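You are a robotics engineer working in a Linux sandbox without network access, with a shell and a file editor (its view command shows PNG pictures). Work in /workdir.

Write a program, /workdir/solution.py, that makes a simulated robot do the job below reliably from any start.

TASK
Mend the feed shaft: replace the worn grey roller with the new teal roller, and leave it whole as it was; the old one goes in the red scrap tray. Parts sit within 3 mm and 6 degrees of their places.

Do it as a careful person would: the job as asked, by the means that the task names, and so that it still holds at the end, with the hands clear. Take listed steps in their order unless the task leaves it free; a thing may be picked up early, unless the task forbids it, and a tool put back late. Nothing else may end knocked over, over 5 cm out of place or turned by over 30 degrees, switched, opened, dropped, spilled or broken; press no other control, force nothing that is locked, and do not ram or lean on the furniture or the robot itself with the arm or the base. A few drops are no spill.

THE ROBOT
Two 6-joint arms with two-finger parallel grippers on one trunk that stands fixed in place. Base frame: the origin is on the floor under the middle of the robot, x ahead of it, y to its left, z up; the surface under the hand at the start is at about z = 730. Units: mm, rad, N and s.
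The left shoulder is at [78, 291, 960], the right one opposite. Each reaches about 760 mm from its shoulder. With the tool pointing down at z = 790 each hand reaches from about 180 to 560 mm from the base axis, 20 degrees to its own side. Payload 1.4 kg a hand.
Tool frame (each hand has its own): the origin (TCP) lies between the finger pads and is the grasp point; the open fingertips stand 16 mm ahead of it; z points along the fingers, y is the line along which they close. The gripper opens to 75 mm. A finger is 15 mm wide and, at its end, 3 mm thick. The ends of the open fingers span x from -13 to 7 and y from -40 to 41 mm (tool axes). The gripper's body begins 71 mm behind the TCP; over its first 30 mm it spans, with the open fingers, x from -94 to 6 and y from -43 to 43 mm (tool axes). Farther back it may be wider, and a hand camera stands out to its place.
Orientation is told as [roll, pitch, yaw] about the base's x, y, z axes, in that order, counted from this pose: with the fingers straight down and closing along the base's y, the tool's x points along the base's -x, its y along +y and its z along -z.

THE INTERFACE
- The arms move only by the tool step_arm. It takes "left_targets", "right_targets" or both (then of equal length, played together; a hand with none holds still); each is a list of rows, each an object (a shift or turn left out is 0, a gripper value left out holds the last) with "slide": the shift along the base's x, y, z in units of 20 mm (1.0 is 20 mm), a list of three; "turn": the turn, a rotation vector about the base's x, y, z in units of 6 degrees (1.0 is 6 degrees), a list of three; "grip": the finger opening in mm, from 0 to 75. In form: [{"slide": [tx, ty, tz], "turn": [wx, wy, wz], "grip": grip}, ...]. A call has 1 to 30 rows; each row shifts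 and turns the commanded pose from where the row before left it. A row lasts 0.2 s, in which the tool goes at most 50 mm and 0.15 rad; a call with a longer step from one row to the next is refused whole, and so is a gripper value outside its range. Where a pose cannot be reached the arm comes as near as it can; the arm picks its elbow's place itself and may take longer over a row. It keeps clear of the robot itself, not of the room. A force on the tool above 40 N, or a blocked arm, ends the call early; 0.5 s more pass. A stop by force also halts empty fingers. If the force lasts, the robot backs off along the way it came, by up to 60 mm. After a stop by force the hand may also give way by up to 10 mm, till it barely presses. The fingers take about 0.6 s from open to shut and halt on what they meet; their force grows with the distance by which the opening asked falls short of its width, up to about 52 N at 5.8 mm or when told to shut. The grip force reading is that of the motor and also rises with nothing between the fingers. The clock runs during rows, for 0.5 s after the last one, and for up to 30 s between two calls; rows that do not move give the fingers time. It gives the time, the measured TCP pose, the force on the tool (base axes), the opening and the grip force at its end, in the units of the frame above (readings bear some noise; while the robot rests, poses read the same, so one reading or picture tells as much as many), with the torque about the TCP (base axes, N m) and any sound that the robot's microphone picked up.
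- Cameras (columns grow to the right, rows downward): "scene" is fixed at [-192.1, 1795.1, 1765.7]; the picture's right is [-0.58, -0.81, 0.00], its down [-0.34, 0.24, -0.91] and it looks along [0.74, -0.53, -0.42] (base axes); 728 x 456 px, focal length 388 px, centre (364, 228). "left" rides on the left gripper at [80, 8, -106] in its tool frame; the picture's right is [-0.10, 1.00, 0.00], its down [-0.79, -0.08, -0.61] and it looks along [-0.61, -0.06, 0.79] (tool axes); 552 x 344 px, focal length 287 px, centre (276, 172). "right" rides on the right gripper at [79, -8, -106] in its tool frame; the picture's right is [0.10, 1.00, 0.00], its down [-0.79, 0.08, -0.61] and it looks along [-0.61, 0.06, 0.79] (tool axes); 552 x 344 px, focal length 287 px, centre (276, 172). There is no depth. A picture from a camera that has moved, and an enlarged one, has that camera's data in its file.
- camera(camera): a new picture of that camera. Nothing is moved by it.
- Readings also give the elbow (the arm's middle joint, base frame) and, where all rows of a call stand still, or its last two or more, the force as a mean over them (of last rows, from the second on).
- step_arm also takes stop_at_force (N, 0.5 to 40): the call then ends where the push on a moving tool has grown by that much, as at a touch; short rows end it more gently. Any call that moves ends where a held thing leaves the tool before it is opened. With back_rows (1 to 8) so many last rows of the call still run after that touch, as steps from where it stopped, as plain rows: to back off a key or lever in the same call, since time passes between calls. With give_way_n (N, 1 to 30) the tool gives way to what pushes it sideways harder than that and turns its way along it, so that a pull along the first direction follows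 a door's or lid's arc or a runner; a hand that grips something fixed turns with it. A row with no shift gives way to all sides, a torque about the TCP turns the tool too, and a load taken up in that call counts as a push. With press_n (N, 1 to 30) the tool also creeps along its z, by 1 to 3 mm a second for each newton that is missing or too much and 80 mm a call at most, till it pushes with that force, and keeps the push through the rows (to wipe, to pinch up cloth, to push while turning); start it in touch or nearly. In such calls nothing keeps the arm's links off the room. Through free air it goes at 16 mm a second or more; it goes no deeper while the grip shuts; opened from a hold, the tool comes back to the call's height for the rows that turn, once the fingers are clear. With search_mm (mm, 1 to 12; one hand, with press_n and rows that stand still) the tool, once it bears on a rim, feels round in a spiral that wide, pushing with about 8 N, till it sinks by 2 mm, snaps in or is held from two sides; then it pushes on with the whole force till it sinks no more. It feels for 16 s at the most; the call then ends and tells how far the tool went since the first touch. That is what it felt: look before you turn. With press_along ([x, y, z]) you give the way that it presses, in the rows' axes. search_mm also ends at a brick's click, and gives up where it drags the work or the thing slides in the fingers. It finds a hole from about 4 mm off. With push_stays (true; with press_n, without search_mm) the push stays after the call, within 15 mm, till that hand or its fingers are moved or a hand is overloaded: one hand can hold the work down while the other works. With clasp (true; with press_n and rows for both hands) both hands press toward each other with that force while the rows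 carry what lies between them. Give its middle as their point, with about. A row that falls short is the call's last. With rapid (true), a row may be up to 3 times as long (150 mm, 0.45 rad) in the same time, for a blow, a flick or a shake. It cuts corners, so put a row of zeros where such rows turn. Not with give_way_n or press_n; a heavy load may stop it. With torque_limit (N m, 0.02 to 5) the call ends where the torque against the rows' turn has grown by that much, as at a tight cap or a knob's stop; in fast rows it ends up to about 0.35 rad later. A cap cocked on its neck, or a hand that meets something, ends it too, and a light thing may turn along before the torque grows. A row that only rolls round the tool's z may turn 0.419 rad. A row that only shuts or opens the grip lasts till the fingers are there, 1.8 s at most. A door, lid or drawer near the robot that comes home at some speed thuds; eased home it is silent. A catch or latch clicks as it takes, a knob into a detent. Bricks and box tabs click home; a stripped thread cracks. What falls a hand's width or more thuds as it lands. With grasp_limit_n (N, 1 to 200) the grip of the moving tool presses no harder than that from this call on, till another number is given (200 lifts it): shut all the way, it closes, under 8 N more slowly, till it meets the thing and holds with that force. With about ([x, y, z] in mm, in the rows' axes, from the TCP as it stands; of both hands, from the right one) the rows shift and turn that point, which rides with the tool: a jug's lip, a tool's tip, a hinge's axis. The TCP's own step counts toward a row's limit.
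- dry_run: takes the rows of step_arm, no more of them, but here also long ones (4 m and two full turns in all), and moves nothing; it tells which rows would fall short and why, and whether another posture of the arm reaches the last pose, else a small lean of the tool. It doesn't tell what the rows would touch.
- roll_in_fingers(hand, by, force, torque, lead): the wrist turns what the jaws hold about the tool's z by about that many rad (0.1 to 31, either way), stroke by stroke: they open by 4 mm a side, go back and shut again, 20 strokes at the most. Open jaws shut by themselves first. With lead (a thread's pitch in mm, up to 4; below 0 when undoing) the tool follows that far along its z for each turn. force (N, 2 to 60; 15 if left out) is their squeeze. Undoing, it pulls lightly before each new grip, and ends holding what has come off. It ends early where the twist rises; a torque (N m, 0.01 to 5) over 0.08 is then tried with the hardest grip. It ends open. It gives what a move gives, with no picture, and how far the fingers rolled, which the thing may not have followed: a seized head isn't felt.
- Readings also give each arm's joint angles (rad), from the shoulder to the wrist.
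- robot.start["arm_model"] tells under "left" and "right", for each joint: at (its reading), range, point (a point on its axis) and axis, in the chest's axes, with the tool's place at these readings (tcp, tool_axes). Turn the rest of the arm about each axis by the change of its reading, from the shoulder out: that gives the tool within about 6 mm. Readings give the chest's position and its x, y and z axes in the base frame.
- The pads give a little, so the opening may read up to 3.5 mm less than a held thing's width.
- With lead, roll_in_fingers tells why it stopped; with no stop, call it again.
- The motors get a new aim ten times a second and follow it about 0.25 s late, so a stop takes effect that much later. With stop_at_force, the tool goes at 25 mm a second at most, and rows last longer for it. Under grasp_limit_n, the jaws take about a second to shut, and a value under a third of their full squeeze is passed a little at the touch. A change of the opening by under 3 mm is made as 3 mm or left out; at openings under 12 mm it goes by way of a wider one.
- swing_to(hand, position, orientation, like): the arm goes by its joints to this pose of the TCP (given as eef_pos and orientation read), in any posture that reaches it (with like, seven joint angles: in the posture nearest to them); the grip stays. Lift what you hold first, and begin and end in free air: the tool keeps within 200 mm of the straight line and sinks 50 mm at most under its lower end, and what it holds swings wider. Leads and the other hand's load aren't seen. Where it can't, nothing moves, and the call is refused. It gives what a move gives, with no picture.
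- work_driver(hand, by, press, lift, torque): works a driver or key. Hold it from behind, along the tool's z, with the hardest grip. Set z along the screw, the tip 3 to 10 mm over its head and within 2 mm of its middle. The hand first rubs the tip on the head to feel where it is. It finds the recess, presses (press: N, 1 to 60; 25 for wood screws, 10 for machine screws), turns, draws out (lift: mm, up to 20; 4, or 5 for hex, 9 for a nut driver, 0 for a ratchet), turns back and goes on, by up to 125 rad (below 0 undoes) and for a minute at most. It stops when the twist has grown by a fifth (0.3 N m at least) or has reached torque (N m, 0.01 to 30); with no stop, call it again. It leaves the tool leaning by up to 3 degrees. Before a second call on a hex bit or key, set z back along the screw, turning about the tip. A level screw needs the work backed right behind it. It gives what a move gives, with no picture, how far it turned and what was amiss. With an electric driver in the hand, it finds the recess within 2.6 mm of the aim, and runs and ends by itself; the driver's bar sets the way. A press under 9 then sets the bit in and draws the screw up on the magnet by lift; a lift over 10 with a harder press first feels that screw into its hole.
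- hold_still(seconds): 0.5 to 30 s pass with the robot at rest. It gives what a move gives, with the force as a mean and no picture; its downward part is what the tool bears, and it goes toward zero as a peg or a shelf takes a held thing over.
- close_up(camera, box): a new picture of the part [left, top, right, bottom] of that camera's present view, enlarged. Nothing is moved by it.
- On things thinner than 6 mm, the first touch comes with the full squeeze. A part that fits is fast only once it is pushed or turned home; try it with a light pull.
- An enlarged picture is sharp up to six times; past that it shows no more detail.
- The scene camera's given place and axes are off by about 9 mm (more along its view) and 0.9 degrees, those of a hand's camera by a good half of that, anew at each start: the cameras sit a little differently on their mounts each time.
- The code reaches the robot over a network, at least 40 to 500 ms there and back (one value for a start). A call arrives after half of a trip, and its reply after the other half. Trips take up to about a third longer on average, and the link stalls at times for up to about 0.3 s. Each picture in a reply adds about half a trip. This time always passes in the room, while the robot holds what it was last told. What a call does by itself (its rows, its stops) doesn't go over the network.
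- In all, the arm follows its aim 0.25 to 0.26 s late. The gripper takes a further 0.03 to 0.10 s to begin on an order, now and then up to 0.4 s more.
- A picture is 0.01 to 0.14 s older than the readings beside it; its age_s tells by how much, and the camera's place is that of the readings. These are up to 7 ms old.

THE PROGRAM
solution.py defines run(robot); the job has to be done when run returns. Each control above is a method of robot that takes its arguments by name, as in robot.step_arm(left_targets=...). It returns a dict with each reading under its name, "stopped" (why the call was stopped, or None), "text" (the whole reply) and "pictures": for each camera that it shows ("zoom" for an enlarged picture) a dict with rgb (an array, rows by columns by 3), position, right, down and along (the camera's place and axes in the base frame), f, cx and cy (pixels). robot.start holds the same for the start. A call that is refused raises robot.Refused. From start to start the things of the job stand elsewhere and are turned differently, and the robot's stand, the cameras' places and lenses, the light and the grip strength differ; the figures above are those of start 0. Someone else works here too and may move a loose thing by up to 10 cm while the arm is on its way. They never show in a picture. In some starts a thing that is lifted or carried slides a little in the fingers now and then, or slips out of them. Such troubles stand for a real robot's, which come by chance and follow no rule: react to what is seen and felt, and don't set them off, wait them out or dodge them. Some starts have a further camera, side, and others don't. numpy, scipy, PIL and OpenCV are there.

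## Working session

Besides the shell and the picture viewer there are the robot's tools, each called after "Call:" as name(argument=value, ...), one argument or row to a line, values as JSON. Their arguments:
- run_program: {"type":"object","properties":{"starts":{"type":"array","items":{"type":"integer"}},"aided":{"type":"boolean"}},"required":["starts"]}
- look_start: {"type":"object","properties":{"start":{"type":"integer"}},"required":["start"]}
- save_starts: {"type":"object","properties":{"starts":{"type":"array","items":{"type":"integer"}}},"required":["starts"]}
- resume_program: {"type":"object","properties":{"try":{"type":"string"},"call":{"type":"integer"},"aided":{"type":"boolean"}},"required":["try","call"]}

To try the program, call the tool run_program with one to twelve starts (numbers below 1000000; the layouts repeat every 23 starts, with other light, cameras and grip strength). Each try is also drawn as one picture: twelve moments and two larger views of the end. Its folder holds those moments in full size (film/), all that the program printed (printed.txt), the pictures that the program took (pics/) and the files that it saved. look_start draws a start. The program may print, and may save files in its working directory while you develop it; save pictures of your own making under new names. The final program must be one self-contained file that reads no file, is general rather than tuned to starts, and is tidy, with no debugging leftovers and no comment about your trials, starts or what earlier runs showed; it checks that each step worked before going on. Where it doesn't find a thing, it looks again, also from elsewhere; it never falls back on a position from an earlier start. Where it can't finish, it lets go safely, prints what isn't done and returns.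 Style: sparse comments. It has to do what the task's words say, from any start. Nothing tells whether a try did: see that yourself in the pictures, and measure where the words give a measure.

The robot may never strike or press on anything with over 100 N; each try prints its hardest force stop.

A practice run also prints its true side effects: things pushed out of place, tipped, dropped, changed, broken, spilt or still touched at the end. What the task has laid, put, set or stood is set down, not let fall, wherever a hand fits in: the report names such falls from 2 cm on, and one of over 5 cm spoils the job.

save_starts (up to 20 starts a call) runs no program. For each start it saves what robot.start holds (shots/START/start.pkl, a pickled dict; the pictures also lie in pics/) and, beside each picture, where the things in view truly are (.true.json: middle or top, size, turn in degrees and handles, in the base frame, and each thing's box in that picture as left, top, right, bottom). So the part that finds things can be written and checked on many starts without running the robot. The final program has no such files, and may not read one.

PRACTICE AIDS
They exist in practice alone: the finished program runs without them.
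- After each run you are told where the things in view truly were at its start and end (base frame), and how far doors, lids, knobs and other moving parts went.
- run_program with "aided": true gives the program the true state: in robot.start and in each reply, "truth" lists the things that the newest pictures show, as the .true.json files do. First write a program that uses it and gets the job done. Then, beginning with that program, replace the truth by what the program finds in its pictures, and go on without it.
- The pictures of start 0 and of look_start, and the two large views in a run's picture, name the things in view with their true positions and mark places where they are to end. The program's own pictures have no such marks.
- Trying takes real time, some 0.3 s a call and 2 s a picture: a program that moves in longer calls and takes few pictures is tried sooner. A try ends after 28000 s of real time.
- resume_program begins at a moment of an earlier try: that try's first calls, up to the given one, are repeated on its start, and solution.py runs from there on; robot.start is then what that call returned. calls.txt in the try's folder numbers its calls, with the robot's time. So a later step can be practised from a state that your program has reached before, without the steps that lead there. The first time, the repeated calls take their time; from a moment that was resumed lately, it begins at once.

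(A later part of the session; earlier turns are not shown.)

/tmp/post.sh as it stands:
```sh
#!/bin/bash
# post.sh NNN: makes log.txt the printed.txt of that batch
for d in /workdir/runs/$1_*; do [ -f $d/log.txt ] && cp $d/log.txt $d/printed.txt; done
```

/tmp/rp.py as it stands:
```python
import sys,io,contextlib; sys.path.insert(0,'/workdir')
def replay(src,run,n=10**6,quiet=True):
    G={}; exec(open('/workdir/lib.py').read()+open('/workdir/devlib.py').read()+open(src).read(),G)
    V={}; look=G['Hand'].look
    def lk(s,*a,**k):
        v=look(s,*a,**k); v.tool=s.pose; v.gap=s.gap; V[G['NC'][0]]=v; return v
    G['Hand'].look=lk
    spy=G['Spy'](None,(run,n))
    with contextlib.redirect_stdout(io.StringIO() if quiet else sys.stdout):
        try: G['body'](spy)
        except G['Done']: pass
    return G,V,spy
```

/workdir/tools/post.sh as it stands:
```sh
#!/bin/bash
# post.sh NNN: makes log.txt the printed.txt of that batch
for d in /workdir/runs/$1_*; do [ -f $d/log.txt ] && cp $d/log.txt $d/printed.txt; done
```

Call:
run_program(
  starts=[22,45,68,91,114,137,160,183,69,20,97,104],
  aided=true,
)

```text
start 22: the program ran to its end; ended at 885 s after 416 calls; force stops 0; side effects: none; picture: runs/055_start22/film.png
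truly, at the start (base frame, mm): feed shaft stand middle [409.0, 12.0, 792.0], turned 12.0 degrees; new teal roller middle [679.0, -191.0, 745.0], turned -128.0 degrees; shaft spacer middle [409.0, 12.0, 798.0], turned 12.0 degrees; feed roller middle [409.0, 12.0, 819.0], turned 12.0 degrees; drive gear middle [409.0, 12.0, 839.0], turned 12.0 degrees; retaining cap middle [409.0, 12.0, 854.0], turned 12.0 degrees; worn grey roller middle [408.0, 15.0, 775.0], turned 12.0 degrees; scrap top [278.0, 164.0, 734.0], turned -44.0 degrees; red scrap tray middle [278.0, 164.0, 746.0], turned -44.0 degrees; feed shaft leaflet middle [631.0, 200.0, 863.0], turned -50.0 degrees; roller board middle [594.0, -89.0, 734.0], turned -38.0 degrees
truly, at the end (base frame, mm): feed shaft stand middle [409.0, 11.0, 792.0], turned 12.0 degrees; bronze bush middle [408.0, 11.0, 755.0], turned 8.0 degrees; new teal roller middle [408.0, 15.0, 775.0], turned -172.0 degrees; shaft spacer middle [409.0, 11.0, 798.0], turned 8.0 degrees; feed roller middle [409.0, 11.0, 819.0], turned -37.0 degrees; drive gear middle [409.0, 11.0, 839.0], turned 13.0 degrees; retaining cap middle [409.0, 11.0, 854.0], turned 17.0 degrees; worn grey roller middle [279.0, 170.0, 749.0], turned -2.0 degrees; scrap top [279.0, 162.0, 734.0], turned -44.0 degrees; red scrap tray middle [279.0, 162.0, 746.0], turned -44.0 degrees; feed shaft leaflet middle [631.0, 200.0, 863.0], turned -50.0 degrees
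[416] undone [] setbacks 0

start 45: the program ran to its end; ended at 813 s after 375 calls; force stops 0; side effects: none; picture: runs/055_start45/film.png
truly, at the start (base frame, mm): feed shaft stand middle [409.0, 12.0, 792.0], turned 12.0 degrees; new teal roller middle [679.0, -191.0, 745.0], turned -128.0 degrees; shaft spacer middle [409.0, 12.0, 798.0], turned 12.0 degrees; feed roller middle [409.0, 12.0, 819.0], turned 12.0 degrees; drive gear middle [409.0, 12.0, 839.0], turned 12.0 degrees; retaining cap middle [409.0, 12.0, 854.0], turned 12.0 degrees; worn grey roller middle [408.0, 15.0, 775.0], turned 12.0 degrees; scrap top [278.0, 164.0, 734.0], turned -44.0 degrees; red scrap tray middle [278.0, 164.0, 746.0], turned -44.0 degrees; feed shaft leaflet middle [631.0, 200.0, 863.0], turned -50.0 degrees; roller board middle [594.0, -89.0, 734.0], turned -38.0 degrees
truly, at the end (base frame, mm): feed shaft stand middle [410.0, 13.0, 792.0], turned 14.0 degrees; bronze bush middle [410.0, 13.0, 755.0], turned 11.0 degrees; new teal roller middle [409.0, 17.0, 775.0], turned -170.0 degrees; shaft spacer middle [409.0, 13.0, 798.0], turned 12.0 degrees; feed roller middle [409.0, 13.0, 819.0], turned 6.0 degrees; drive gear middle [409.0, 178.0, 737.0], turned 33.0 degrees; retaining cap middle [410.0, 13.0, 854.0], turned 9.0 degrees; worn grey roller middle [277.0, 172.0, 749.0], turned -4.0 degrees; scrap top [278.0, 163.0, 734.0], turned -44.0 degrees; red scrap tray middle [278.0, 163.0, 746.0], turned -44.0 degrees; feed shaft leaflet middle [631.0, 200.0, 863.0], turned -50.0 degrees
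Setback: the gear isn't where it was
[375] undone [] setbacks 1

start 68: the program ran to its end; ended at 661 s after 405 calls; force stops 0; side effects: none; picture: runs/055_start68/film.png
truly, at the start (base frame, mm): feed shaft stand middle [409.0, 12.0, 792.0], turned 12.0 degrees; new teal roller middle [679.0, -191.0, 745.0], turned -128.0 degrees; shaft spacer middle [409.0, 12.0, 798.0], turned 12.0 degrees; feed roller middle [409.0, 12.0, 819.0], turned 12.0 degrees; drive gear middle [409.0, 12.0, 839.0], turned 12.0 degrees; retaining cap middle [409.0, 12.0, 854.0], turned 12.0 degrees; worn grey roller middle [408.0, 15.0, 775.0], turned 12.0 degrees; scrap top [278.0, 164.0, 734.0], turned -44.0 degrees; red scrap tray middle [278.0, 164.0, 746.0], turned -44.0 degrees; feed shaft leaflet middle [631.0, 200.0, 863.0], turned -50.0 degrees; roller board middle [594.0, -89.0, 734.0], turned -38.0 degrees
truly, at the end (base frame, mm): feed shaft stand middle [409.0, 12.0, 792.0], turned 12.0 degrees; bronze bush middle [410.0, 12.0, 755.0], turned 12.0 degrees; new teal roller middle [410.0, 15.0, 775.0], turned -2.0 degrees; shaft spacer middle [409.0, 12.0, 798.0], turned 11.0 degrees; feed roller middle [410.0, 12.0, 819.0], turned 32.0 degrees; drive gear middle [410.0, 12.0, 839.0], turned 12.0 degrees; retaining cap middle [409.0, 12.0, 854.0], turned 1.0 degrees; worn grey roller middle [277.0, 174.0, 749.0], turned 8.0 degrees; scrap top [279.0, 162.0, 734.0], turned -44.0 degrees; red scrap tray middle [279.0, 162.0, 746.0], turned -44.0 degrees; school goods board middle [375.0, 375.0, 569.0], turned -45.0 degrees; feed shaft leaflet middle [631.0, 200.0, 863.0], turned -50.0 degrees
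Setback: the new teal roller slipped out of the right hand
Setback: the spacer isn't where it was
[405] undone [] setbacks 2

start 91: the program ran to its end; ended at 628 s after 389 calls; force stops 0; side effects: none; picture: runs/055_start91/film.png
truly, at the start (base frame, mm): feed shaft stand middle [409.0, 12.0, 792.0], turned 12.0 degrees; new teal roller middle [679.0, -191.0, 745.0], turned -128.0 degrees; shaft spacer middle [409.0, 12.0, 798.0], turned 12.0 degrees; feed roller middle [409.0, 12.0, 819.0], turned 12.0 degrees; drive gear middle [409.0, 12.0, 839.0], turned 12.0 degrees; retaining cap middle [409.0, 12.0, 854.0], turned 12.0 degrees; worn grey roller middle [408.0, 15.0, 775.0], turned 12.0 degrees; scrap top [278.0, 164.0, 734.0], turned -44.0 degrees; red scrap tray middle [278.0, 164.0, 746.0], turned -44.0 degrees; feed shaft leaflet middle [631.0, 200.0, 863.0], turned -50.0 degrees; roller board middle [594.0, -89.0, 734.0], turned -38.0 degrees
truly, at the end (base frame, mm): feed shaft stand middle [409.0, 12.0, 792.0], turned 12.0 degrees; bronze bush middle [409.0, 12.0, 755.0], turned 9.0 degrees; new teal roller middle [408.0, 15.0, 775.0], turned -169.0 degrees; shaft spacer middle [409.0, 12.0, 798.0], turned 7.0 degrees; feed roller middle [409.0, 12.0, 819.0], turned 7.0 degrees; drive gear middle [409.0, 12.0, 839.0], turned 11.0 degrees; retaining cap middle [409.0, 12.0, 854.0], turned 16.0 degrees; worn grey roller middle [278.0, 174.0, 749.0], turned -2.0 degrees; scrap top [279.0, 162.0, 734.0], turned -44.0 degrees; red scrap tray middle [279.0, 162.0, 746.0], turned -44.0 degrees; feed shaft leaflet middle [631.0, 200.0, 863.0], turned -50.0 degrees
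[389] undone [] setbacks 0

start 114: the program ran to its end; ended at 656 s after 389 calls; force stops 0; side effects: none; picture: runs/055_start114/film.png
truly, at the start (base frame, mm): feed shaft stand middle [409.0, 12.0, 792.0], turned 12.0 degrees; new teal roller middle [679.0, -191.0, 745.0], turned -128.0 degrees; shaft spacer middle [409.0, 12.0, 798.0], turned 12.0 degrees; feed roller middle [409.0, 12.0, 819.0], turned 12.0 degrees; drive gear middle [409.0, 12.0, 839.0], turned 12.0 degrees; retaining cap middle [409.0, 12.0, 854.0], turned 12.0 degrees; worn grey roller middle [408.0, 15.0, 775.0], turned 12.0 degrees; scrap top [278.0, 164.0, 734.0], turned -44.0 degrees; red scrap tray middle [278.0, 164.0, 746.0], turned -44.0 degrees; roller board middle [594.0, -89.0, 734.0], turned -38.0 degrees; feed shaft leaflet middle [631.0, 200.0, 863.0], turned -50.0 degrees
truly, at the end (base frame, mm): feed shaft stand middle [405.0, 16.0, 792.0], turned 13.0 degrees; bronze bush middle [405.0, 16.0, 755.0], turned 14.0 degrees; new teal roller middle [404.0, 20.0, 775.0], turned -166.0 degrees; shaft spacer middle [405.0, 17.0, 798.0], turned 27.0 degrees; feed roller middle [405.0, 16.0, 819.0], turned 42.0 degrees; drive gear middle [405.0, 16.0, 839.0], turned 15.0 degrees; retaining cap middle [405.0, 16.0, 854.0], turned 13.0 degrees; worn grey roller middle [278.0, 172.0, 749.0], turned 7.0 degrees; scrap top [281.0, 160.0, 734.0], turned -44.0 degrees; red scrap tray middle [281.0, 160.0, 746.0], turned -44.0 degrees; feed shaft leaflet middle [631.0, 200.0, 863.0], turned -50.0 degrees
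Setback: the feed roller slipped out of the left hand
Setback: the new teal roller is out of reach
[389] undone [] setbacks 2

start 137: the program ran to its end; ended at 854 s after 444 calls; force stops 0; side effects: none; picture: runs/055_start137/film.png
truly, at the start (base frame, mm): feed shaft stand middle [409.0, 12.0, 792.0], turned 12.0 degrees; new teal roller middle [679.0, -191.0, 745.0], turned -128.0 degrees; shaft spacer middle [409.0, 12.0, 798.0], turned 12.0 degrees; feed roller middle [409.0, 12.0, 819.0], turned 12.0 degrees; drive gear middle [409.0, 12.0, 839.0], turned 12.0 degrees; retaining cap middle [409.0, 12.0, 854.0], turned 12.0 degrees; worn grey roller middle [408.0, 15.0, 775.0], turned 12.0 degrees; scrap top [278.0, 164.0, 734.0], turned -44.0 degrees; red scrap tray middle [278.0, 164.0, 746.0], turned -44.0 degrees; feed shaft leaflet middle [631.0, 200.0, 863.0], turned -50.0 degrees; roller board middle [594.0, -89.0, 734.0], turned -38.0 degrees
truly, at the end (base frame, mm): feed shaft stand middle [409.0, 12.0, 792.0], turned 12.0 degrees; bronze bush middle [409.0, 12.0, 755.0], turned 12.0 degrees; new teal roller middle [408.0, 16.0, 775.0], turned -168.0 degrees; shaft spacer middle [409.0, 12.0, 798.0], turned 9.0 degrees; feed roller middle [409.0, 12.0, 819.0], turned 9.0 degrees; drive gear middle [409.0, 12.0, 839.0], turned 10.0 degrees; retaining cap middle [409.0, 12.0, 854.0], turned 17.0 degrees; worn grey roller middle [278.0, 173.0, 749.0], turned -4.0 degrees; scrap top [279.0, 162.0, 734.0], turned -44.0 degrees; red scrap tray middle [279.0, 162.0, 746.0], turned -44.0 degrees; feed shaft leaflet middle [631.0, 200.0, 863.0], turned -50.0 degrees
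[444] undone [] setbacks 0

start 160: the program ran to its end; ended at 664 s after 404 calls; force stops 0; side effects: none; picture: runs/055_start160/film.png
truly, at the start (base frame, mm): feed shaft stand middle [409.0, 12.0, 792.0], turned 12.0 degrees; new teal roller middle [679.0, -191.0, 745.0], turned -128.0 degrees; shaft spacer middle [409.0, 12.0, 798.0], turned 12.0 degrees; feed roller middle [409.0, 12.0, 819.0], turned 12.0 degrees; drive gear middle [409.0, 12.0, 839.0], turned 12.0 degrees; retaining cap middle [409.0, 12.0, 854.0], turned 12.0 degrees; worn grey roller middle [408.0, 15.0, 775.0], turned 12.0 degrees; scrap top [278.0, 164.0, 734.0], turned -44.0 degrees; red scrap tray middle [278.0, 164.0, 746.0], turned -44.0 degrees; feed shaft leaflet middle [631.0, 200.0, 863.0], turned -50.0 degrees; roller board middle [594.0, -89.0, 734.0], turned -38.0 degrees
truly, at the end (base frame, mm): feed shaft stand middle [409.0, 12.0, 792.0], turned 13.0 degrees; bronze bush middle [409.0, 12.0, 755.0], turned 20.0 degrees; new teal roller middle [408.0, 15.0, 775.0], turned -168.0 degrees; shaft spacer middle [409.0, 12.0, 798.0], turned 15.0 degrees; feed roller middle [409.0, 12.0, 819.0], turned 15.0 degrees; drive gear middle [409.0, 12.0, 839.0], turned 14.0 degrees; retaining cap middle [409.0, 12.0, 854.0], turned 15.0 degrees; worn grey roller middle [277.0, 170.0, 749.0], turned 6.0 degrees; scrap top [280.0, 160.0, 734.0], turned -44.0 degrees; red scrap tray middle [280.0, 160.0, 746.0], turned -44.0 degrees; clay bar middle [311.0, 375.0, 583.0], turned -45.0 degrees; school goods board middle [375.0, 375.0, 569.0], turned -45.0 degrees; feed shaft leaflet middle [631.0, 200.0, 863.0], turned -50.0 degrees
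[404] undone [] setbacks 0

start 183: the program ran to its end; ended at 867 s after 471 calls; force stops 0; side effects: none; picture: runs/055_start183/film.png
truly, at the start (base frame, mm): feed shaft stand middle [409.0, 12.0, 792.0], turned 12.0 degrees; new teal roller middle [679.0, -191.0, 745.0], turned -128.0 degrees; shaft spacer middle [409.0, 12.0, 798.0], turned 12.0 degrees; feed roller middle [409.0, 12.0, 819.0], turned 12.0 degrees; drive gear middle [409.0, 12.0, 839.0], turned 12.0 degrees; retaining cap middle [409.0, 12.0, 854.0], turned 12.0 degrees; worn grey roller middle [408.0, 15.0, 775.0], turned 12.0 degrees; scrap top [278.0, 164.0, 734.0], turned -44.0 degrees; red scrap tray middle [278.0, 164.0, 746.0], turned -44.0 degrees; roller board middle [594.0, -89.0, 734.0], turned -38.0 degrees; feed shaft leaflet middle [631.0, 200.0, 863.0], turned -50.0 degrees
truly, at the end (base frame, mm): feed shaft stand middle [409.0, 12.0, 792.0], turned 12.0 degrees; bronze bush middle [409.0, 11.0, 755.0], turned 14.0 degrees; new teal roller middle [408.0, 15.0, 775.0], turned -166.0 degrees; shaft spacer middle [409.0, 11.0, 798.0], turned -2.0 degrees; feed roller middle [409.0, 11.0, 819.0], turned 17.0 degrees; drive gear middle [409.0, 11.0, 839.0], turned 14.0 degrees; retaining cap middle [409.0, 12.0, 854.0], turned 12.0 degrees; worn grey roller middle [278.0, 170.0, 749.0], turned -4.0 degrees; scrap top [279.0, 163.0, 734.0], turned -44.0 degrees; red scrap tray middle [279.0, 163.0, 746.0], turned -44.0 degrees; feed shaft leaflet middle [631.0, 200.0, 863.0], turned -50.0 degrees
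Setback: the spacer isn't where it was
[471] undone [] setbacks 1

start 69: the program ran to its end; ended at 522 s after 335 calls; force stops 0; side effects: none; picture: runs/055_start69/film.png
truly, at the start (base frame, mm): feed shaft stand middle [500.0, 103.0, 792.0], turned -129.0 degrees; new teal roller middle [428.0, -133.0, 754.0], turned -110.0 degrees; shaft spacer middle [500.0, 103.0, 798.0], turned -129.0 degrees; feed roller middle [500.0, 103.0, 819.0], turned -129.0 degrees; drive gear middle [500.0, 103.0, 839.0], turned -129.0 degrees; retaining cap middle [500.0, 103.0, 854.0], turned -129.0 degrees; worn grey roller middle [503.0, 101.0, 775.0], turned -129.0 degrees; scrap top [490.0, 319.0, 734.0], turned -73.0 degrees; red scrap tray middle [490.0, 319.0, 746.0], turned -73.0 degrees; roller board middle [407.0, -167.0, 734.0], turned -85.0 degrees; feed shaft leaflet middle [722.0, 88.0, 863.0], turned -94.0 degrees
truly, at the end (base frame, mm): feed shaft stand middle [500.0, 103.0, 792.0], turned -128.0 degrees; bronze bush middle [500.0, 103.0, 755.0], turned -129.0 degrees; new teal roller middle [503.0, 101.0, 775.0], turned -130.0 degrees; shaft spacer middle [501.0, 103.0, 798.0], turned -132.0 degrees; feed roller middle [501.0, 103.0, 819.0], turned -129.0 degrees; drive gear middle [500.0, 103.0, 839.0], turned -128.0 degrees; retaining cap middle [500.0, 103.0, 854.0], turned -129.0 degrees; worn grey roller middle [493.0, 320.0, 749.0], turned -87.0 degrees; scrap top [490.0, 319.0, 734.0], turned -73.0 degrees; red scrap tray middle [490.0, 319.0, 746.0], turned -73.0 degrees; roller board middle [407.0, -167.0, 734.0], turned -85.0 degrees
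[335] undone [] setbacks 0

start 20: the program ran to its end; ended at 664 s after 338 calls; force stops 0; side effects: none; picture: runs/055_start20/film.png
truly, at the start (base frame, mm): feed shaft stand middle [436.0, 214.0, 792.0], turned -95.0 degrees; new teal roller middle [545.0, -151.0, 754.0], turned -41.0 degrees; shaft spacer middle [436.0, 214.0, 798.0], turned -95.0 degrees; feed roller middle [436.0, 214.0, 819.0], turned -95.0 degrees; drive gear middle [436.0, 214.0, 839.0], turned -95.0 degrees; retaining cap middle [436.0, 214.0, 854.0], turned -95.0 degrees; worn grey roller middle [440.0, 214.0, 775.0], turned -95.0 degrees; scrap top [412.0, 361.0, 734.0], turned -86.0 degrees; red scrap tray middle [412.0, 361.0, 746.0], turned -86.0 degrees; roller board middle [460.0, -125.0, 734.0], turned -78.0 degrees
truly, at the end (base frame, mm): feed shaft stand middle [436.0, 214.0, 792.0], turned -95.0 degrees; bronze bush middle [436.0, 213.0, 755.0], turned -96.0 degrees; new teal roller middle [440.0, 213.0, 775.0], turned -95.0 degrees; shaft spacer middle [437.0, 214.0, 798.0], turned -96.0 degrees; feed roller middle [437.0, 214.0, 819.0], turned -96.0 degrees; drive gear middle [436.0, 214.0, 839.0], turned -95.0 degrees; retaining cap middle [436.0, 214.0, 854.0], turned -95.0 degrees; worn grey roller middle [415.0, 363.0, 749.0], turned -58.0 degrees; scrap top [414.0, 361.0, 734.0], turned -87.0 degrees; red scrap tray middle [414.0, 361.0, 746.0], turned -87.0 degrees; roller board middle [460.0, -125.0, 734.0], turned -78.0 degrees
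[338] undone [] setbacks 0

start 97: the program ran to its end; ended at 566 s after 354 calls; force stops 0; side effects: none; picture: runs/055_start97/film.png
truly, at the start (base frame, mm): feed shaft stand middle [464.0, 80.0, 792.0], turned -99.0 degrees; new teal roller middle [591.0, -199.0, 752.0], turned 153.0 degrees; shaft spacer middle [464.0, 80.0, 798.0], turned -99.0 degrees; feed roller middle [464.0, 80.0, 819.0], turned -99.0 degrees; drive gear middle [464.0, 80.0, 839.0], turned -99.0 degrees; retaining cap middle [464.0, 80.0, 854.0], turned -99.0 degrees; worn grey roller middle [467.0, 79.0, 775.0], turned -99.0 degrees; scrap top [513.0, 288.0, 734.0], turned -78.0 degrees; red scrap tray middle [513.0, 288.0, 746.0], turned -78.0 degrees; roller board middle [490.0, -129.0, 734.0], turned -80.0 degrees
truly, at the end (base frame, mm): feed shaft stand middle [466.0, 81.0, 792.0], turned -99.0 degrees; bronze bush middle [466.0, 81.0, 755.0], turned -99.0 degrees; new teal roller middle [469.0, 81.0, 775.0], turned -98.0 degrees; shaft spacer middle [466.0, 81.0, 798.0], turned -102.0 degrees; feed roller middle [466.0, 81.0, 819.0], turned -97.0 degrees; drive gear middle [466.0, 81.0, 839.0], turned -99.0 degrees; retaining cap middle [466.0, 81.0, 854.0], turned -104.0 degrees; worn grey roller middle [514.0, 289.0, 749.0], turned -68.0 degrees; scrap top [514.0, 288.0, 734.0], turned -78.0 degrees; red scrap tray middle [514.0, 288.0, 746.0], turned -78.0 degrees; roller board middle [490.0, -129.0, 734.0], turned -80.0 degrees
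[354] undone [] setbacks 0

start 104: the program ran to its end; ended at 682 s after 372 calls; force stops 0; side effects: none; picture: runs/055_start104/film.png
truly, at the start (base frame, mm): feed shaft stand middle [472.0, -76.0, 792.0], turned -124.0 degrees; new teal roller middle [545.0, -277.0, 752.0], turned -154.0 degrees; shaft spacer middle [472.0, -76.0, 798.0], turned -124.0 degrees; feed roller middle [472.0, -76.0, 819.0], turned -124.0 degrees; drive gear middle [472.0, -76.0, 839.0], turned -124.0 degrees; retaining cap middle [472.0, -76.0, 854.0], turned -124.0 degrees; worn grey roller middle [475.0, -78.0, 775.0], turned -124.0 degrees; scrap top [465.0, 127.0, 734.0], turned -94.0 degrees; red scrap tray middle [465.0, 127.0, 746.0], turned -94.0 degrees; roller board middle [447.0, -287.0, 734.0], turned -63.0 degrees
truly, at the end (base frame, mm): feed shaft stand middle [472.0, -73.0, 792.0], turned -120.0 degrees; bronze bush middle [472.0, -73.0, 755.0], turned -121.0 degrees; new teal roller middle [475.0, -75.0, 775.0], turned -120.0 degrees; shaft spacer middle [471.0, -73.0, 798.0], turned -121.0 degrees; feed roller middle [472.0, -73.0, 819.0], turned -119.0 degrees; drive gear middle [472.0, -73.0, 839.0], turned -119.0 degrees; retaining cap middle [472.0, -73.0, 854.0], turned -118.0 degrees; worn grey roller middle [467.0, 126.0, 749.0], turned -92.0 degrees; scrap top [467.0, 126.0, 734.0], turned -94.0 degrees; roller board middle [447.0, -287.0, 734.0], turned -63.0 degrees; red scrap tray middle [467.0, 126.0, 746.0], turned -94.0 degrees
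[372] undone [] setbacks 0
```

```bash
cd /workdir && /tmp/post.sh 055; grep -n "Setback" -B6 -A22 runs/055_start45/printed.txt | cut -c1-190; grep -nE "flat_turn|true_up|Setback|reach_for" runs/055_start68/printed.txt | cut -c1-150
```

```text
126-[280] true_up
127-[286]    find_stand list <[415.2  17.6 730.3] tilt [0.2 0.2] yaw -76> [284.39 163.64 734.  ] 3 q [0.99 0.94]
128-[286]    flat_turn 2.2
129-[286]    flat_turn 5.3
130-[286] pick L gear G(yaw 15 pitch 30)
131-[289]    sight False None q [0.18] F [ 0. -0.  2.] gap 53.8
132:Setback: the gear isn't where it was
133-[289] recover
134-[298]    seated True  q [0.46]
135-[298]    find_stand list <[415.5  17.6 730.4] tilt [0.2 0.1] yaw -76> [284.39 163.64 734.  ] 4 q [0.97 0.94 0.46]
136-[298] pick L cap G(yaw 20 pitch 30)
137-[301]    sight True <[429.9 113.2 730. ] tilt [-0.  0.] yaw -47> q [0.94] F [ 0. -0.  2.] gap 36.9
138-[305]    close_on   q [] F [ 0. -1.  2.] gap 15.6
139-[307]    see_load  <[-6.9 -2.4 20. ] tilt [26.8  9.8] z-0.87 yaw 20> q [1. 1.] F [ 1. -0. -2.] gap 15.6
140-[307] put_on L
141-[311]    sight_stand   q [0.75] F [1. 1. 2.] gap 74.9
142-[311]    watch True  q [0.75] F [1. 1. 2.] gap 74.9
143-[313]    see_load  <[-6.8 -2.9 19.9] tilt [26.8  9.8] z-0.87 yaw 20> q [1. 1.] F [-0.  2.  0.] gap 15.6
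144-[316]    gauge  <[  0.3   1.3 132.9] tilt [-0.  -0.1] yaw 0> q [0.73 0.73 0.9 ] F [-0. -0.  1.] gap 15.6
145-[320]    gauge  <[  0.3  -0.2 129. ] tilt [0.2 0. ] yaw 0> q [0.77 0.71 0.93] F [-0. -1.  1.] gap 15.6
146-[325]    ease_on  <[  0.1   0.8 118.3] tilt [-0.   0.1] yaw -0> q [] F [-0.  1.  3.] gap 15.6
147-[327]    gauge  <[ -0.4  -0.1 118.9] tilt [-0.   0.1] yaw -0> q [0.74 0.74 0.63] F [-0.  1.  3.] gap 15.6
148-[327]    threaded True  q [0.74 0.74 0.63] F [-0.  1.  3.] gap 15.6
149-[327] push_cap L <[411.2  21.1 866.9] tilt [ 16.4 -23.6] z-0.87 yaw -55> 24
150-  ! 331 heard: snap 
151-[336]    sight_stand   q [0.73] F [ 3. -2. -0.] gap 35.6
152-[336]    seated True  q [0.98]
153-[336] check
154-[336] true_up
8:Setback: the new teal roller slipped out of the right hand
16:[60] reach_for cap
29:[96] reach_for gear
38:[112] reach_for feed
47:[130] reach_for spacer
59:[152] reach_for grey
95:Setback: the spacer isn't where it was
141:[311] true_up
143:[317]    flat_turn -1.0
144:[317]    flat_turn 4.0
178:[384] true_up
180:[390]    flat_turn -1.6
181:[390]    flat_turn 0.2
```

```bash
cd /workdir && sed -n 125,300p src/c_sight.py; cat rp.py
```

```text
    return points[seen], tangents[seen], seen.sum() / max(len(seen), 1)


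def match(view, shape, pose, shifts=np.zeros((1, 3))):
    """How well the outline lies on the picture's edges for each shift of the pose."""
    points, tangents, _ = seen_edges(view, shape, pose, 5 * view.grain(pose.p))
    if len(points) < 6:
        return np.zeros(len(shifts))
    points = pose(points)
    normals = view.normals(points, tangents @ pose.R.T)
    way = np.round(np.arctan2(normals[:, 1], normals[:, 0]) * 8 / np.pi).astype(int) % 8
    local, scores = np.float32(view.camera.inv(points).T[:, None]), []
    (column, row), rows = (view.centre + 1).tolist(), int(view.size[1]) + 2
    for some in np.array_split(np.float32(shifts @ view.camera.R), 1 + len(shifts) // 400):
        x, y, z = local + some.T[..., None]
        scale = float(view.focal) / np.maximum(z, 1)
        y = np.clip(y * scale + row, 0, rows - 1) + np.float32(way * rows)
        scores.append(cv2.remap(view.slopes.reshape(8 * rows, -1), x * scale + column, y, cv2.INTER_NEAREST).mean(1))
    return np.concatenate(scores) / 255


def grid(*spans):
    """All combinations of values from -reach to reach, for each (reach, step)."""
    axes = [np.arange(-int(reach / step), int(reach / step) + 1) * step for reach, step in spans]
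    return np.stack(np.meshgrid(*axes, indexing="ij"), -1).reshape(-1, len(axes))


def hunt(view, shape, pose, reach, lean=0.0, middle=0.0):
    """The best match within reach of the pose, leaning by up to lean about a point at height middle."""
    pivot = pose(UP * middle)
    sight = swing(view.camera.axis, unit(pivot - view.camera.p)) @ view.camera.R
    step = 2 * view.grain(pivot)
    shifts = grid((reach, step), (reach, step), (min(reach, 14), 0.035 * norm(pivot - view.camera.p))) @ sight.T
    best = (-1, pose)
    for turn in grid((lean, 0.06), (0, 1), (lean, 0.03)) @ sight.T:
        leaning = Pose(pivot, spin(turn) @ pose.R) * Pose(-UP * middle)
        scores = match(view, shape, leaning, shifts)
        if scores.max() > best[0]:
            best = scores.max(), leaning + shifts[scores.argmax()]
    return best[1]


class Fit(namedtuple("Fit", "pose quality share count")):
    """A pose, the share of its outline that lies on edges, the share in view, and the outline's length in points."""

    @property
    def evidence(self):
        return self.count * (self.quality - 0.25)


def fit(views, shape, pose, spread, reaches=(6, 4, 3, 2.5), prior=None, hinge=np.zeros(3)):
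    """Refines a pose on the edges.

    spread is its doubt about the prior as (level, height, lean, turn); about the hinge it may swing freely.
    """
    prior = pose if prior is None else prior
    doubts = np.vstack([np.diag(np.array(spread, float)[[0, 0, 1, 2, 2, 3]]), np.r_[0, 0, 0, 0.15 * hinge]])
    doubts = doubts @ np.kron(np.eye(2), prior.R)
    stiffness = np.linalg.inv(doubts.T @ doubts)
    for reach in reaches:
        marks, shares = [], []
        for view in views:
            points, tangents, share = seen_edges(view, shape, pose, 3 * view.grain(pose.p))
            shares.append(share)
            if len(points):
                marks.append((view, points, *view.edges(pose(points), tangents @ pose.R.T, reach)))
        if not marks:
            return Fit(pose, 0.0, 0.0, 0)
        clear = np.concatenate([mark[4] for mark in marks])
        for _ in range(3):
            misses, slopes = [], []
            for view, points, pixels, normals, _ in marks:
                local = (view.camera.inv * pose)(points)
                pull = np.c_[normals, -(normals * local[:, :2]).sum(1) / local[:, 2]] * view.focal / local[:, 2:]
                pull = pull @ view.camera.R.T @ pose.R
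                misses.append(((view.project(pose(points)) - pixels) * normals).sum(1))
                slopes.append(np.c_[pull, np.cross(points, pull)])
            miss, slope = np.concatenate(misses), np.vstack(slopes)
            weighted = slope.T * clear / (1 + (3.5 * miss / reach) ** 2) ** 2
            away = prior.inv * pose
            pose = pose.nudged(-np.linalg.solve(weighted @ slope + stiffness,
                                                weighted @ miss + stiffness @ np.r_[away.p, spin_of(away.R)]))
    return Fit(pose, np.mean((np.abs(miss) < 1) & (clear > 0.3)), max(shares), len(miss))


def colour_share(view, solids, pose, shifts=np.zeros((1, 3))):
    """How much of the solids, above all the first, shows their colours, for each shift of the pose."""
    shares = []
    for colour, points in patches(solids, pose.inv(view.camera.p)):
        points = pose(points)
        points = points[view.shows(points)] if len(shifts) == 1 else points
        if len(points):
            shares.append(view.sample(view.colours[colour], view.project(points + shifts[:, None])).mean(1))
    return np.minimum(np.mean(shares, 0), shares[0] + 0.2) if shares else np.zeros(len(shifts))


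def track(view, solids, pose, reach, spread, lean=0.0):
    """The pose of a thing that is expected within reach of a pose, or None if it isn't there."""
    middle = max(solid.high for solid in solids) / 2
    found = fit([view], solids, hunt(view, solids, pose, reach, lean, middle), spread, prior=pose)
    there = found.quality > 0.4 and found.share > 0.3 and colour_share(view, solids, found.pose)[0] > 0.55
    return found.pose if there else None


def search(views, solids, centre, reach, count=4):
    """The likeliest places within reach (x, y) of centre for a thing that stands at centre's height."""
    found = []
    for view, offset in product(views, grid((reach[0] + 30, 60), (reach[1] + 30, 60), (0, 1))):
        pose = Pose(centre + offset)
        if view.grain(pose.p) < 0.1:
            continue
        step = max(1.5, 1.3 * view.grain(pose.p))
        shifts = grid((31, step), (31, step), (0, 1))
        shifts = shifts[view.shows(pose.p + shifts + UP * solids[0].high / 2)]
        shares = colour_share(view, solids, pose, shifts) if len(shifts) > 1 else np.zeros(1)
        if shares.max() > 0.4:
            scores = shares * (0.15 + match(view, solids, pose, shifts))
            found.append((scores.max(), pose.p + shifts[scores.argmax()]))
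    places = []
    for _, place in sorted(found, key=lambda item: -item[0]):
        if all(norm(place - other) > 30 for other in places):
            places.append(place)
    return places[:count]


def likely_places(views, part, cells, weights, count=5):
    """The cells of a level grid, 3 mm apart, where the views agree that something like the part lies."""
    maps = []
    for view in views:
        seen = view.shows(cells, margin=7)
        coloured = cv2.erode(view.colours[part.colour], np.ones((5, 5) if part.colour == "grey" else (1, 1)))
        signs = seen * view.sample(view.oddness * coloured, view.project(cells))
        maps.append(np.ma.array(cv2.GaussianBlur(signs, (0, 0), part.body.radius / 6), mask=~seen))
    maps = np.ma.array(maps)
    scores = (np.ma.median(maps, 0) * np.minimum(maps.count(0) / 3, 1)).filled(0) * weights
    places = []
    while len(places) < count and scores.max() > 0.02:
        places.append(cells.reshape(-1, 3)[scores.argmax()])
        scores[norm(cells - places[-1]) < 32] = 0
    return places


def blob(view, colour, point):
    """The pixels of the patch of a colour that best combines size and nearness to a point."""
    mask = cv2.morphologyEx(view.colours[colour], cv2.MORPH_OPEN, np.ones((3, 3), np.uint8))
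    count, labels, stats, centres = cv2.connectedComponentsWithStats(mask)
    if count < 2:
        return None
    away = norm(centres[1:] - view.project(point)) * view.grain(point)
    return np.argwhere(labels == 1 + np.argmax(stats[1:, cv2.CC_STAT_AREA] / (1 + (away / 30) ** 2)))[:, ::-1]


def poses_by_silhouette(views, part, centre, count=8):
    """Poses, upright or not, whose silhouettes agree best with the part's coloured patches."""
    corners = corners_of([part.body]) - part.middle
    leans = [spin(UP * 0)] + [spin(heading(way) * lean) for lean in rad(np.arange(10, 91, 10))
                              for way in rad(np.arange(0, 360, 15))]
    turns = [spin(UP * yaw) for yaw in rad(np.arange(0, 360, 15 if part.flatted else 360))]
    axes = np.array([lean @ turn for lean in leans for turn in turns])
    ways = np.array([heading(angle)[:2] for angle in rad(np.arange(0, 360, 15))])
    for _ in range(2):
        misses, slopes = [], []
        for view in views:
            pixels = blob(view, part.colour, centre)
            if pixels is None:
                return []
            drawn = view.project(corners @ axes.transpose(0, 2, 1) + centre)
            misses.append(((pixels @ ways.T).max(0) - (drawn @ ways.T).max(1)) * view.grain(centre))
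            slopes.append(ways @ (view.project(centre + np.eye(3)) - view.project(centre)).T * view.grain(centre))
        miss, slope = np.hstack(misses), np.vstack(slopes)
        centres = centre + miss @ np.linalg.pinv(slope).T
        order = np.argsort(np.abs(miss - (centres - centre) @ slope.T).mean(1))
        centre = centres[order[0]]
    chosen = []
    for index in order[:400]:
        if all(np.trace(axes[index].T @ axes[other]) < 2.85 for other in chosen):
"""rp.py RUN call[:k,k|:b] ... [cN] [xS] : draws the fits that RUN made at those calls to v/a.png (N columns, crop share S)."""
import sys,pickle,numpy as np
def namespace():
    G={}; exec(open('/workdir/lib.py').read()+'\n'+open('/workdir/devlib.py').read(),G); return G
def picture(G,log,call):
    p=list(log[call][2]['pictures'].values())[0]
    return dict(p,rgb=G['cv2'].imdecode(np.frombuffer(p['rgb'],'u1'),1),call=call)
if __name__=='__main__':
    G=namespace(); run=sys.argv[1]; log=pickle.load(open(run+'/rec.pkl','rb')); fits=pickle.load(open(run+'/states.pkl','rb'))[1]
    cols=next((int(a[1:]) for a in sys.argv[2:] if a[0]=='c'),3); crop=next((float(a[1:]) for a in sys.argv[2:] if a[0]=='x'),1); ims=[]
    for c in [a for a in sys.argv[2:] if a[0].isdigit()]:
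        c,_,k=c.partition(':'); fs=[f for f in fits if f[0]==int(c)]
        fs=[max(fs,key=lambda f:f[4])] if k=='b' else [fs[int(x)] for x in k.split(',')] if k else fs
        for n,vs,shape,pose,q,share in fs:
            shape,pose=G['wet'](shape),G['wet'](pose)
            for call,cam,blocks in vs:
                im=G['overlay'](G['View'](picture(G,log,call),G['wet'](cam),blocks),shape,pose)
                m=int(im.shape[1]*(1-crop)/2); im=im[:,m:im.shape[1]-m].copy()
                G['cv2'].putText(im,'%d q%.2f'%(call,q),(3,14),0,.5,(0,255,255)); ims.append(im)
            print(n,G['ps'](pose),'q %.2f share %.2f'%(q,share))
    G['sheet'](ims,'/workdir/v/a.png',min(cols,len(ims)))
```

```bash
cd /workdir && python3 rp.py runs/055_start45 298 x0.7 c3 && cp v/a.png v/b.png && python3 rp.py runs/055_start68 317 390:b x0.5 c6 ; grep -h "seated" runs/05[015]_*/printed.txt runs/045_*/printed.txt | awk '{print $3,$5,$6,$7}' | sort | uniq -c | sort -k3 | head -30; python3 /tmp/yt.py 055_start68 | cut -c1-900
```

```text
298 [415.5  17.6 730.4] tilt [0.2 0.1] yaw -76 q 0.94 share 1.00
298 [416.4  19.3 830.3] tilt [0.2 0.1] yaw -76 q 0.46 share 1.00
317 [410.6  20.1 731.9] tilt [ 0.2 -0.2] yaw -89 q 0.95 share 1.00
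317 [409.6  18.5 761.1] tilt [ 0.2 -0.2] yaw -109 q 0.59 share 1.00
317 [409.4  18.5 761.1] tilt [ 0.2 -0.1] yaw -90 q 0.72 share 1.00
317 [409.5  18.5 760.9] tilt [ 0.2 -0.2] yaw -91 q 0.73 share 1.00
317 [409.6  18.5 760.7] tilt [ 0.2 -0.2] yaw -90 q 0.71 share 1.00
317 [409.7  18.4 760.6] tilt [ 0.2 -0.2] yaw -90 q 0.76 share 1.00
317 [410.8  19.6 761.8] tilt [ 0.2 -0.2] yaw -111 q 0.75 share 1.00
317 [410.8  19.6 762. ] tilt [ 0.2 -0.1] yaw -90 q 0.80 share 1.00
317 [410.8  19.6 761.8] tilt [ 0.2 -0.1] yaw -87 q 0.80 share 1.00
317 [410.8  19.6 761.7] tilt [ 0.2 -0.2] yaw -85 q 0.81 share 1.00
317 [410.8  19.6 761.7] tilt [ 0.2 -0.2] yaw -80 q 0.79 share 1.00
390 [410.5  20.4 732. ] tilt [ 0.1 -0.2] yaw -89 q 0.87 share 1.00
      1 False [0.13]  
      1 False [0.17]  
      1 False [0.21]  
      1 False [0.26]  
      1 False [0.2]  
      1 False [0.32]  
      1 False [0.3]  
      1 True [0.46]  
      1 False [0.48]  
      2 False [0.49]  
      1 True [0.52]  
      2 True [0.54]  
      1 True [0.56]  
      1 True [0.58]  
      1 True [0.59]  
      1 False [0.5]  
      1 True [0.61]  
      3 True [0.62]  
      6 True [0.63]  
      5 True [0.65]  
      2 True [0.66]  
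      7 True [0.67]  
      3 True [0.68]  
      9 True [0.69]  
      2 True [0.6]  
      1 False [0.71]  
      6 True [0.71]  
      8 True [0.72]  
      4 True [0.73]  
      4 True [0.74]  
055_start68 0S+0 0g+0 0w+0 |R-teal |off-cap |off-gear |off-feed |off-spacer |off-grey |R-teal |R-teal |put_on 214t-14 |spacer |R-spacer |spacer |put_on |feed |put_on |gear |put_on |cap |put_on |push_cap |check
```

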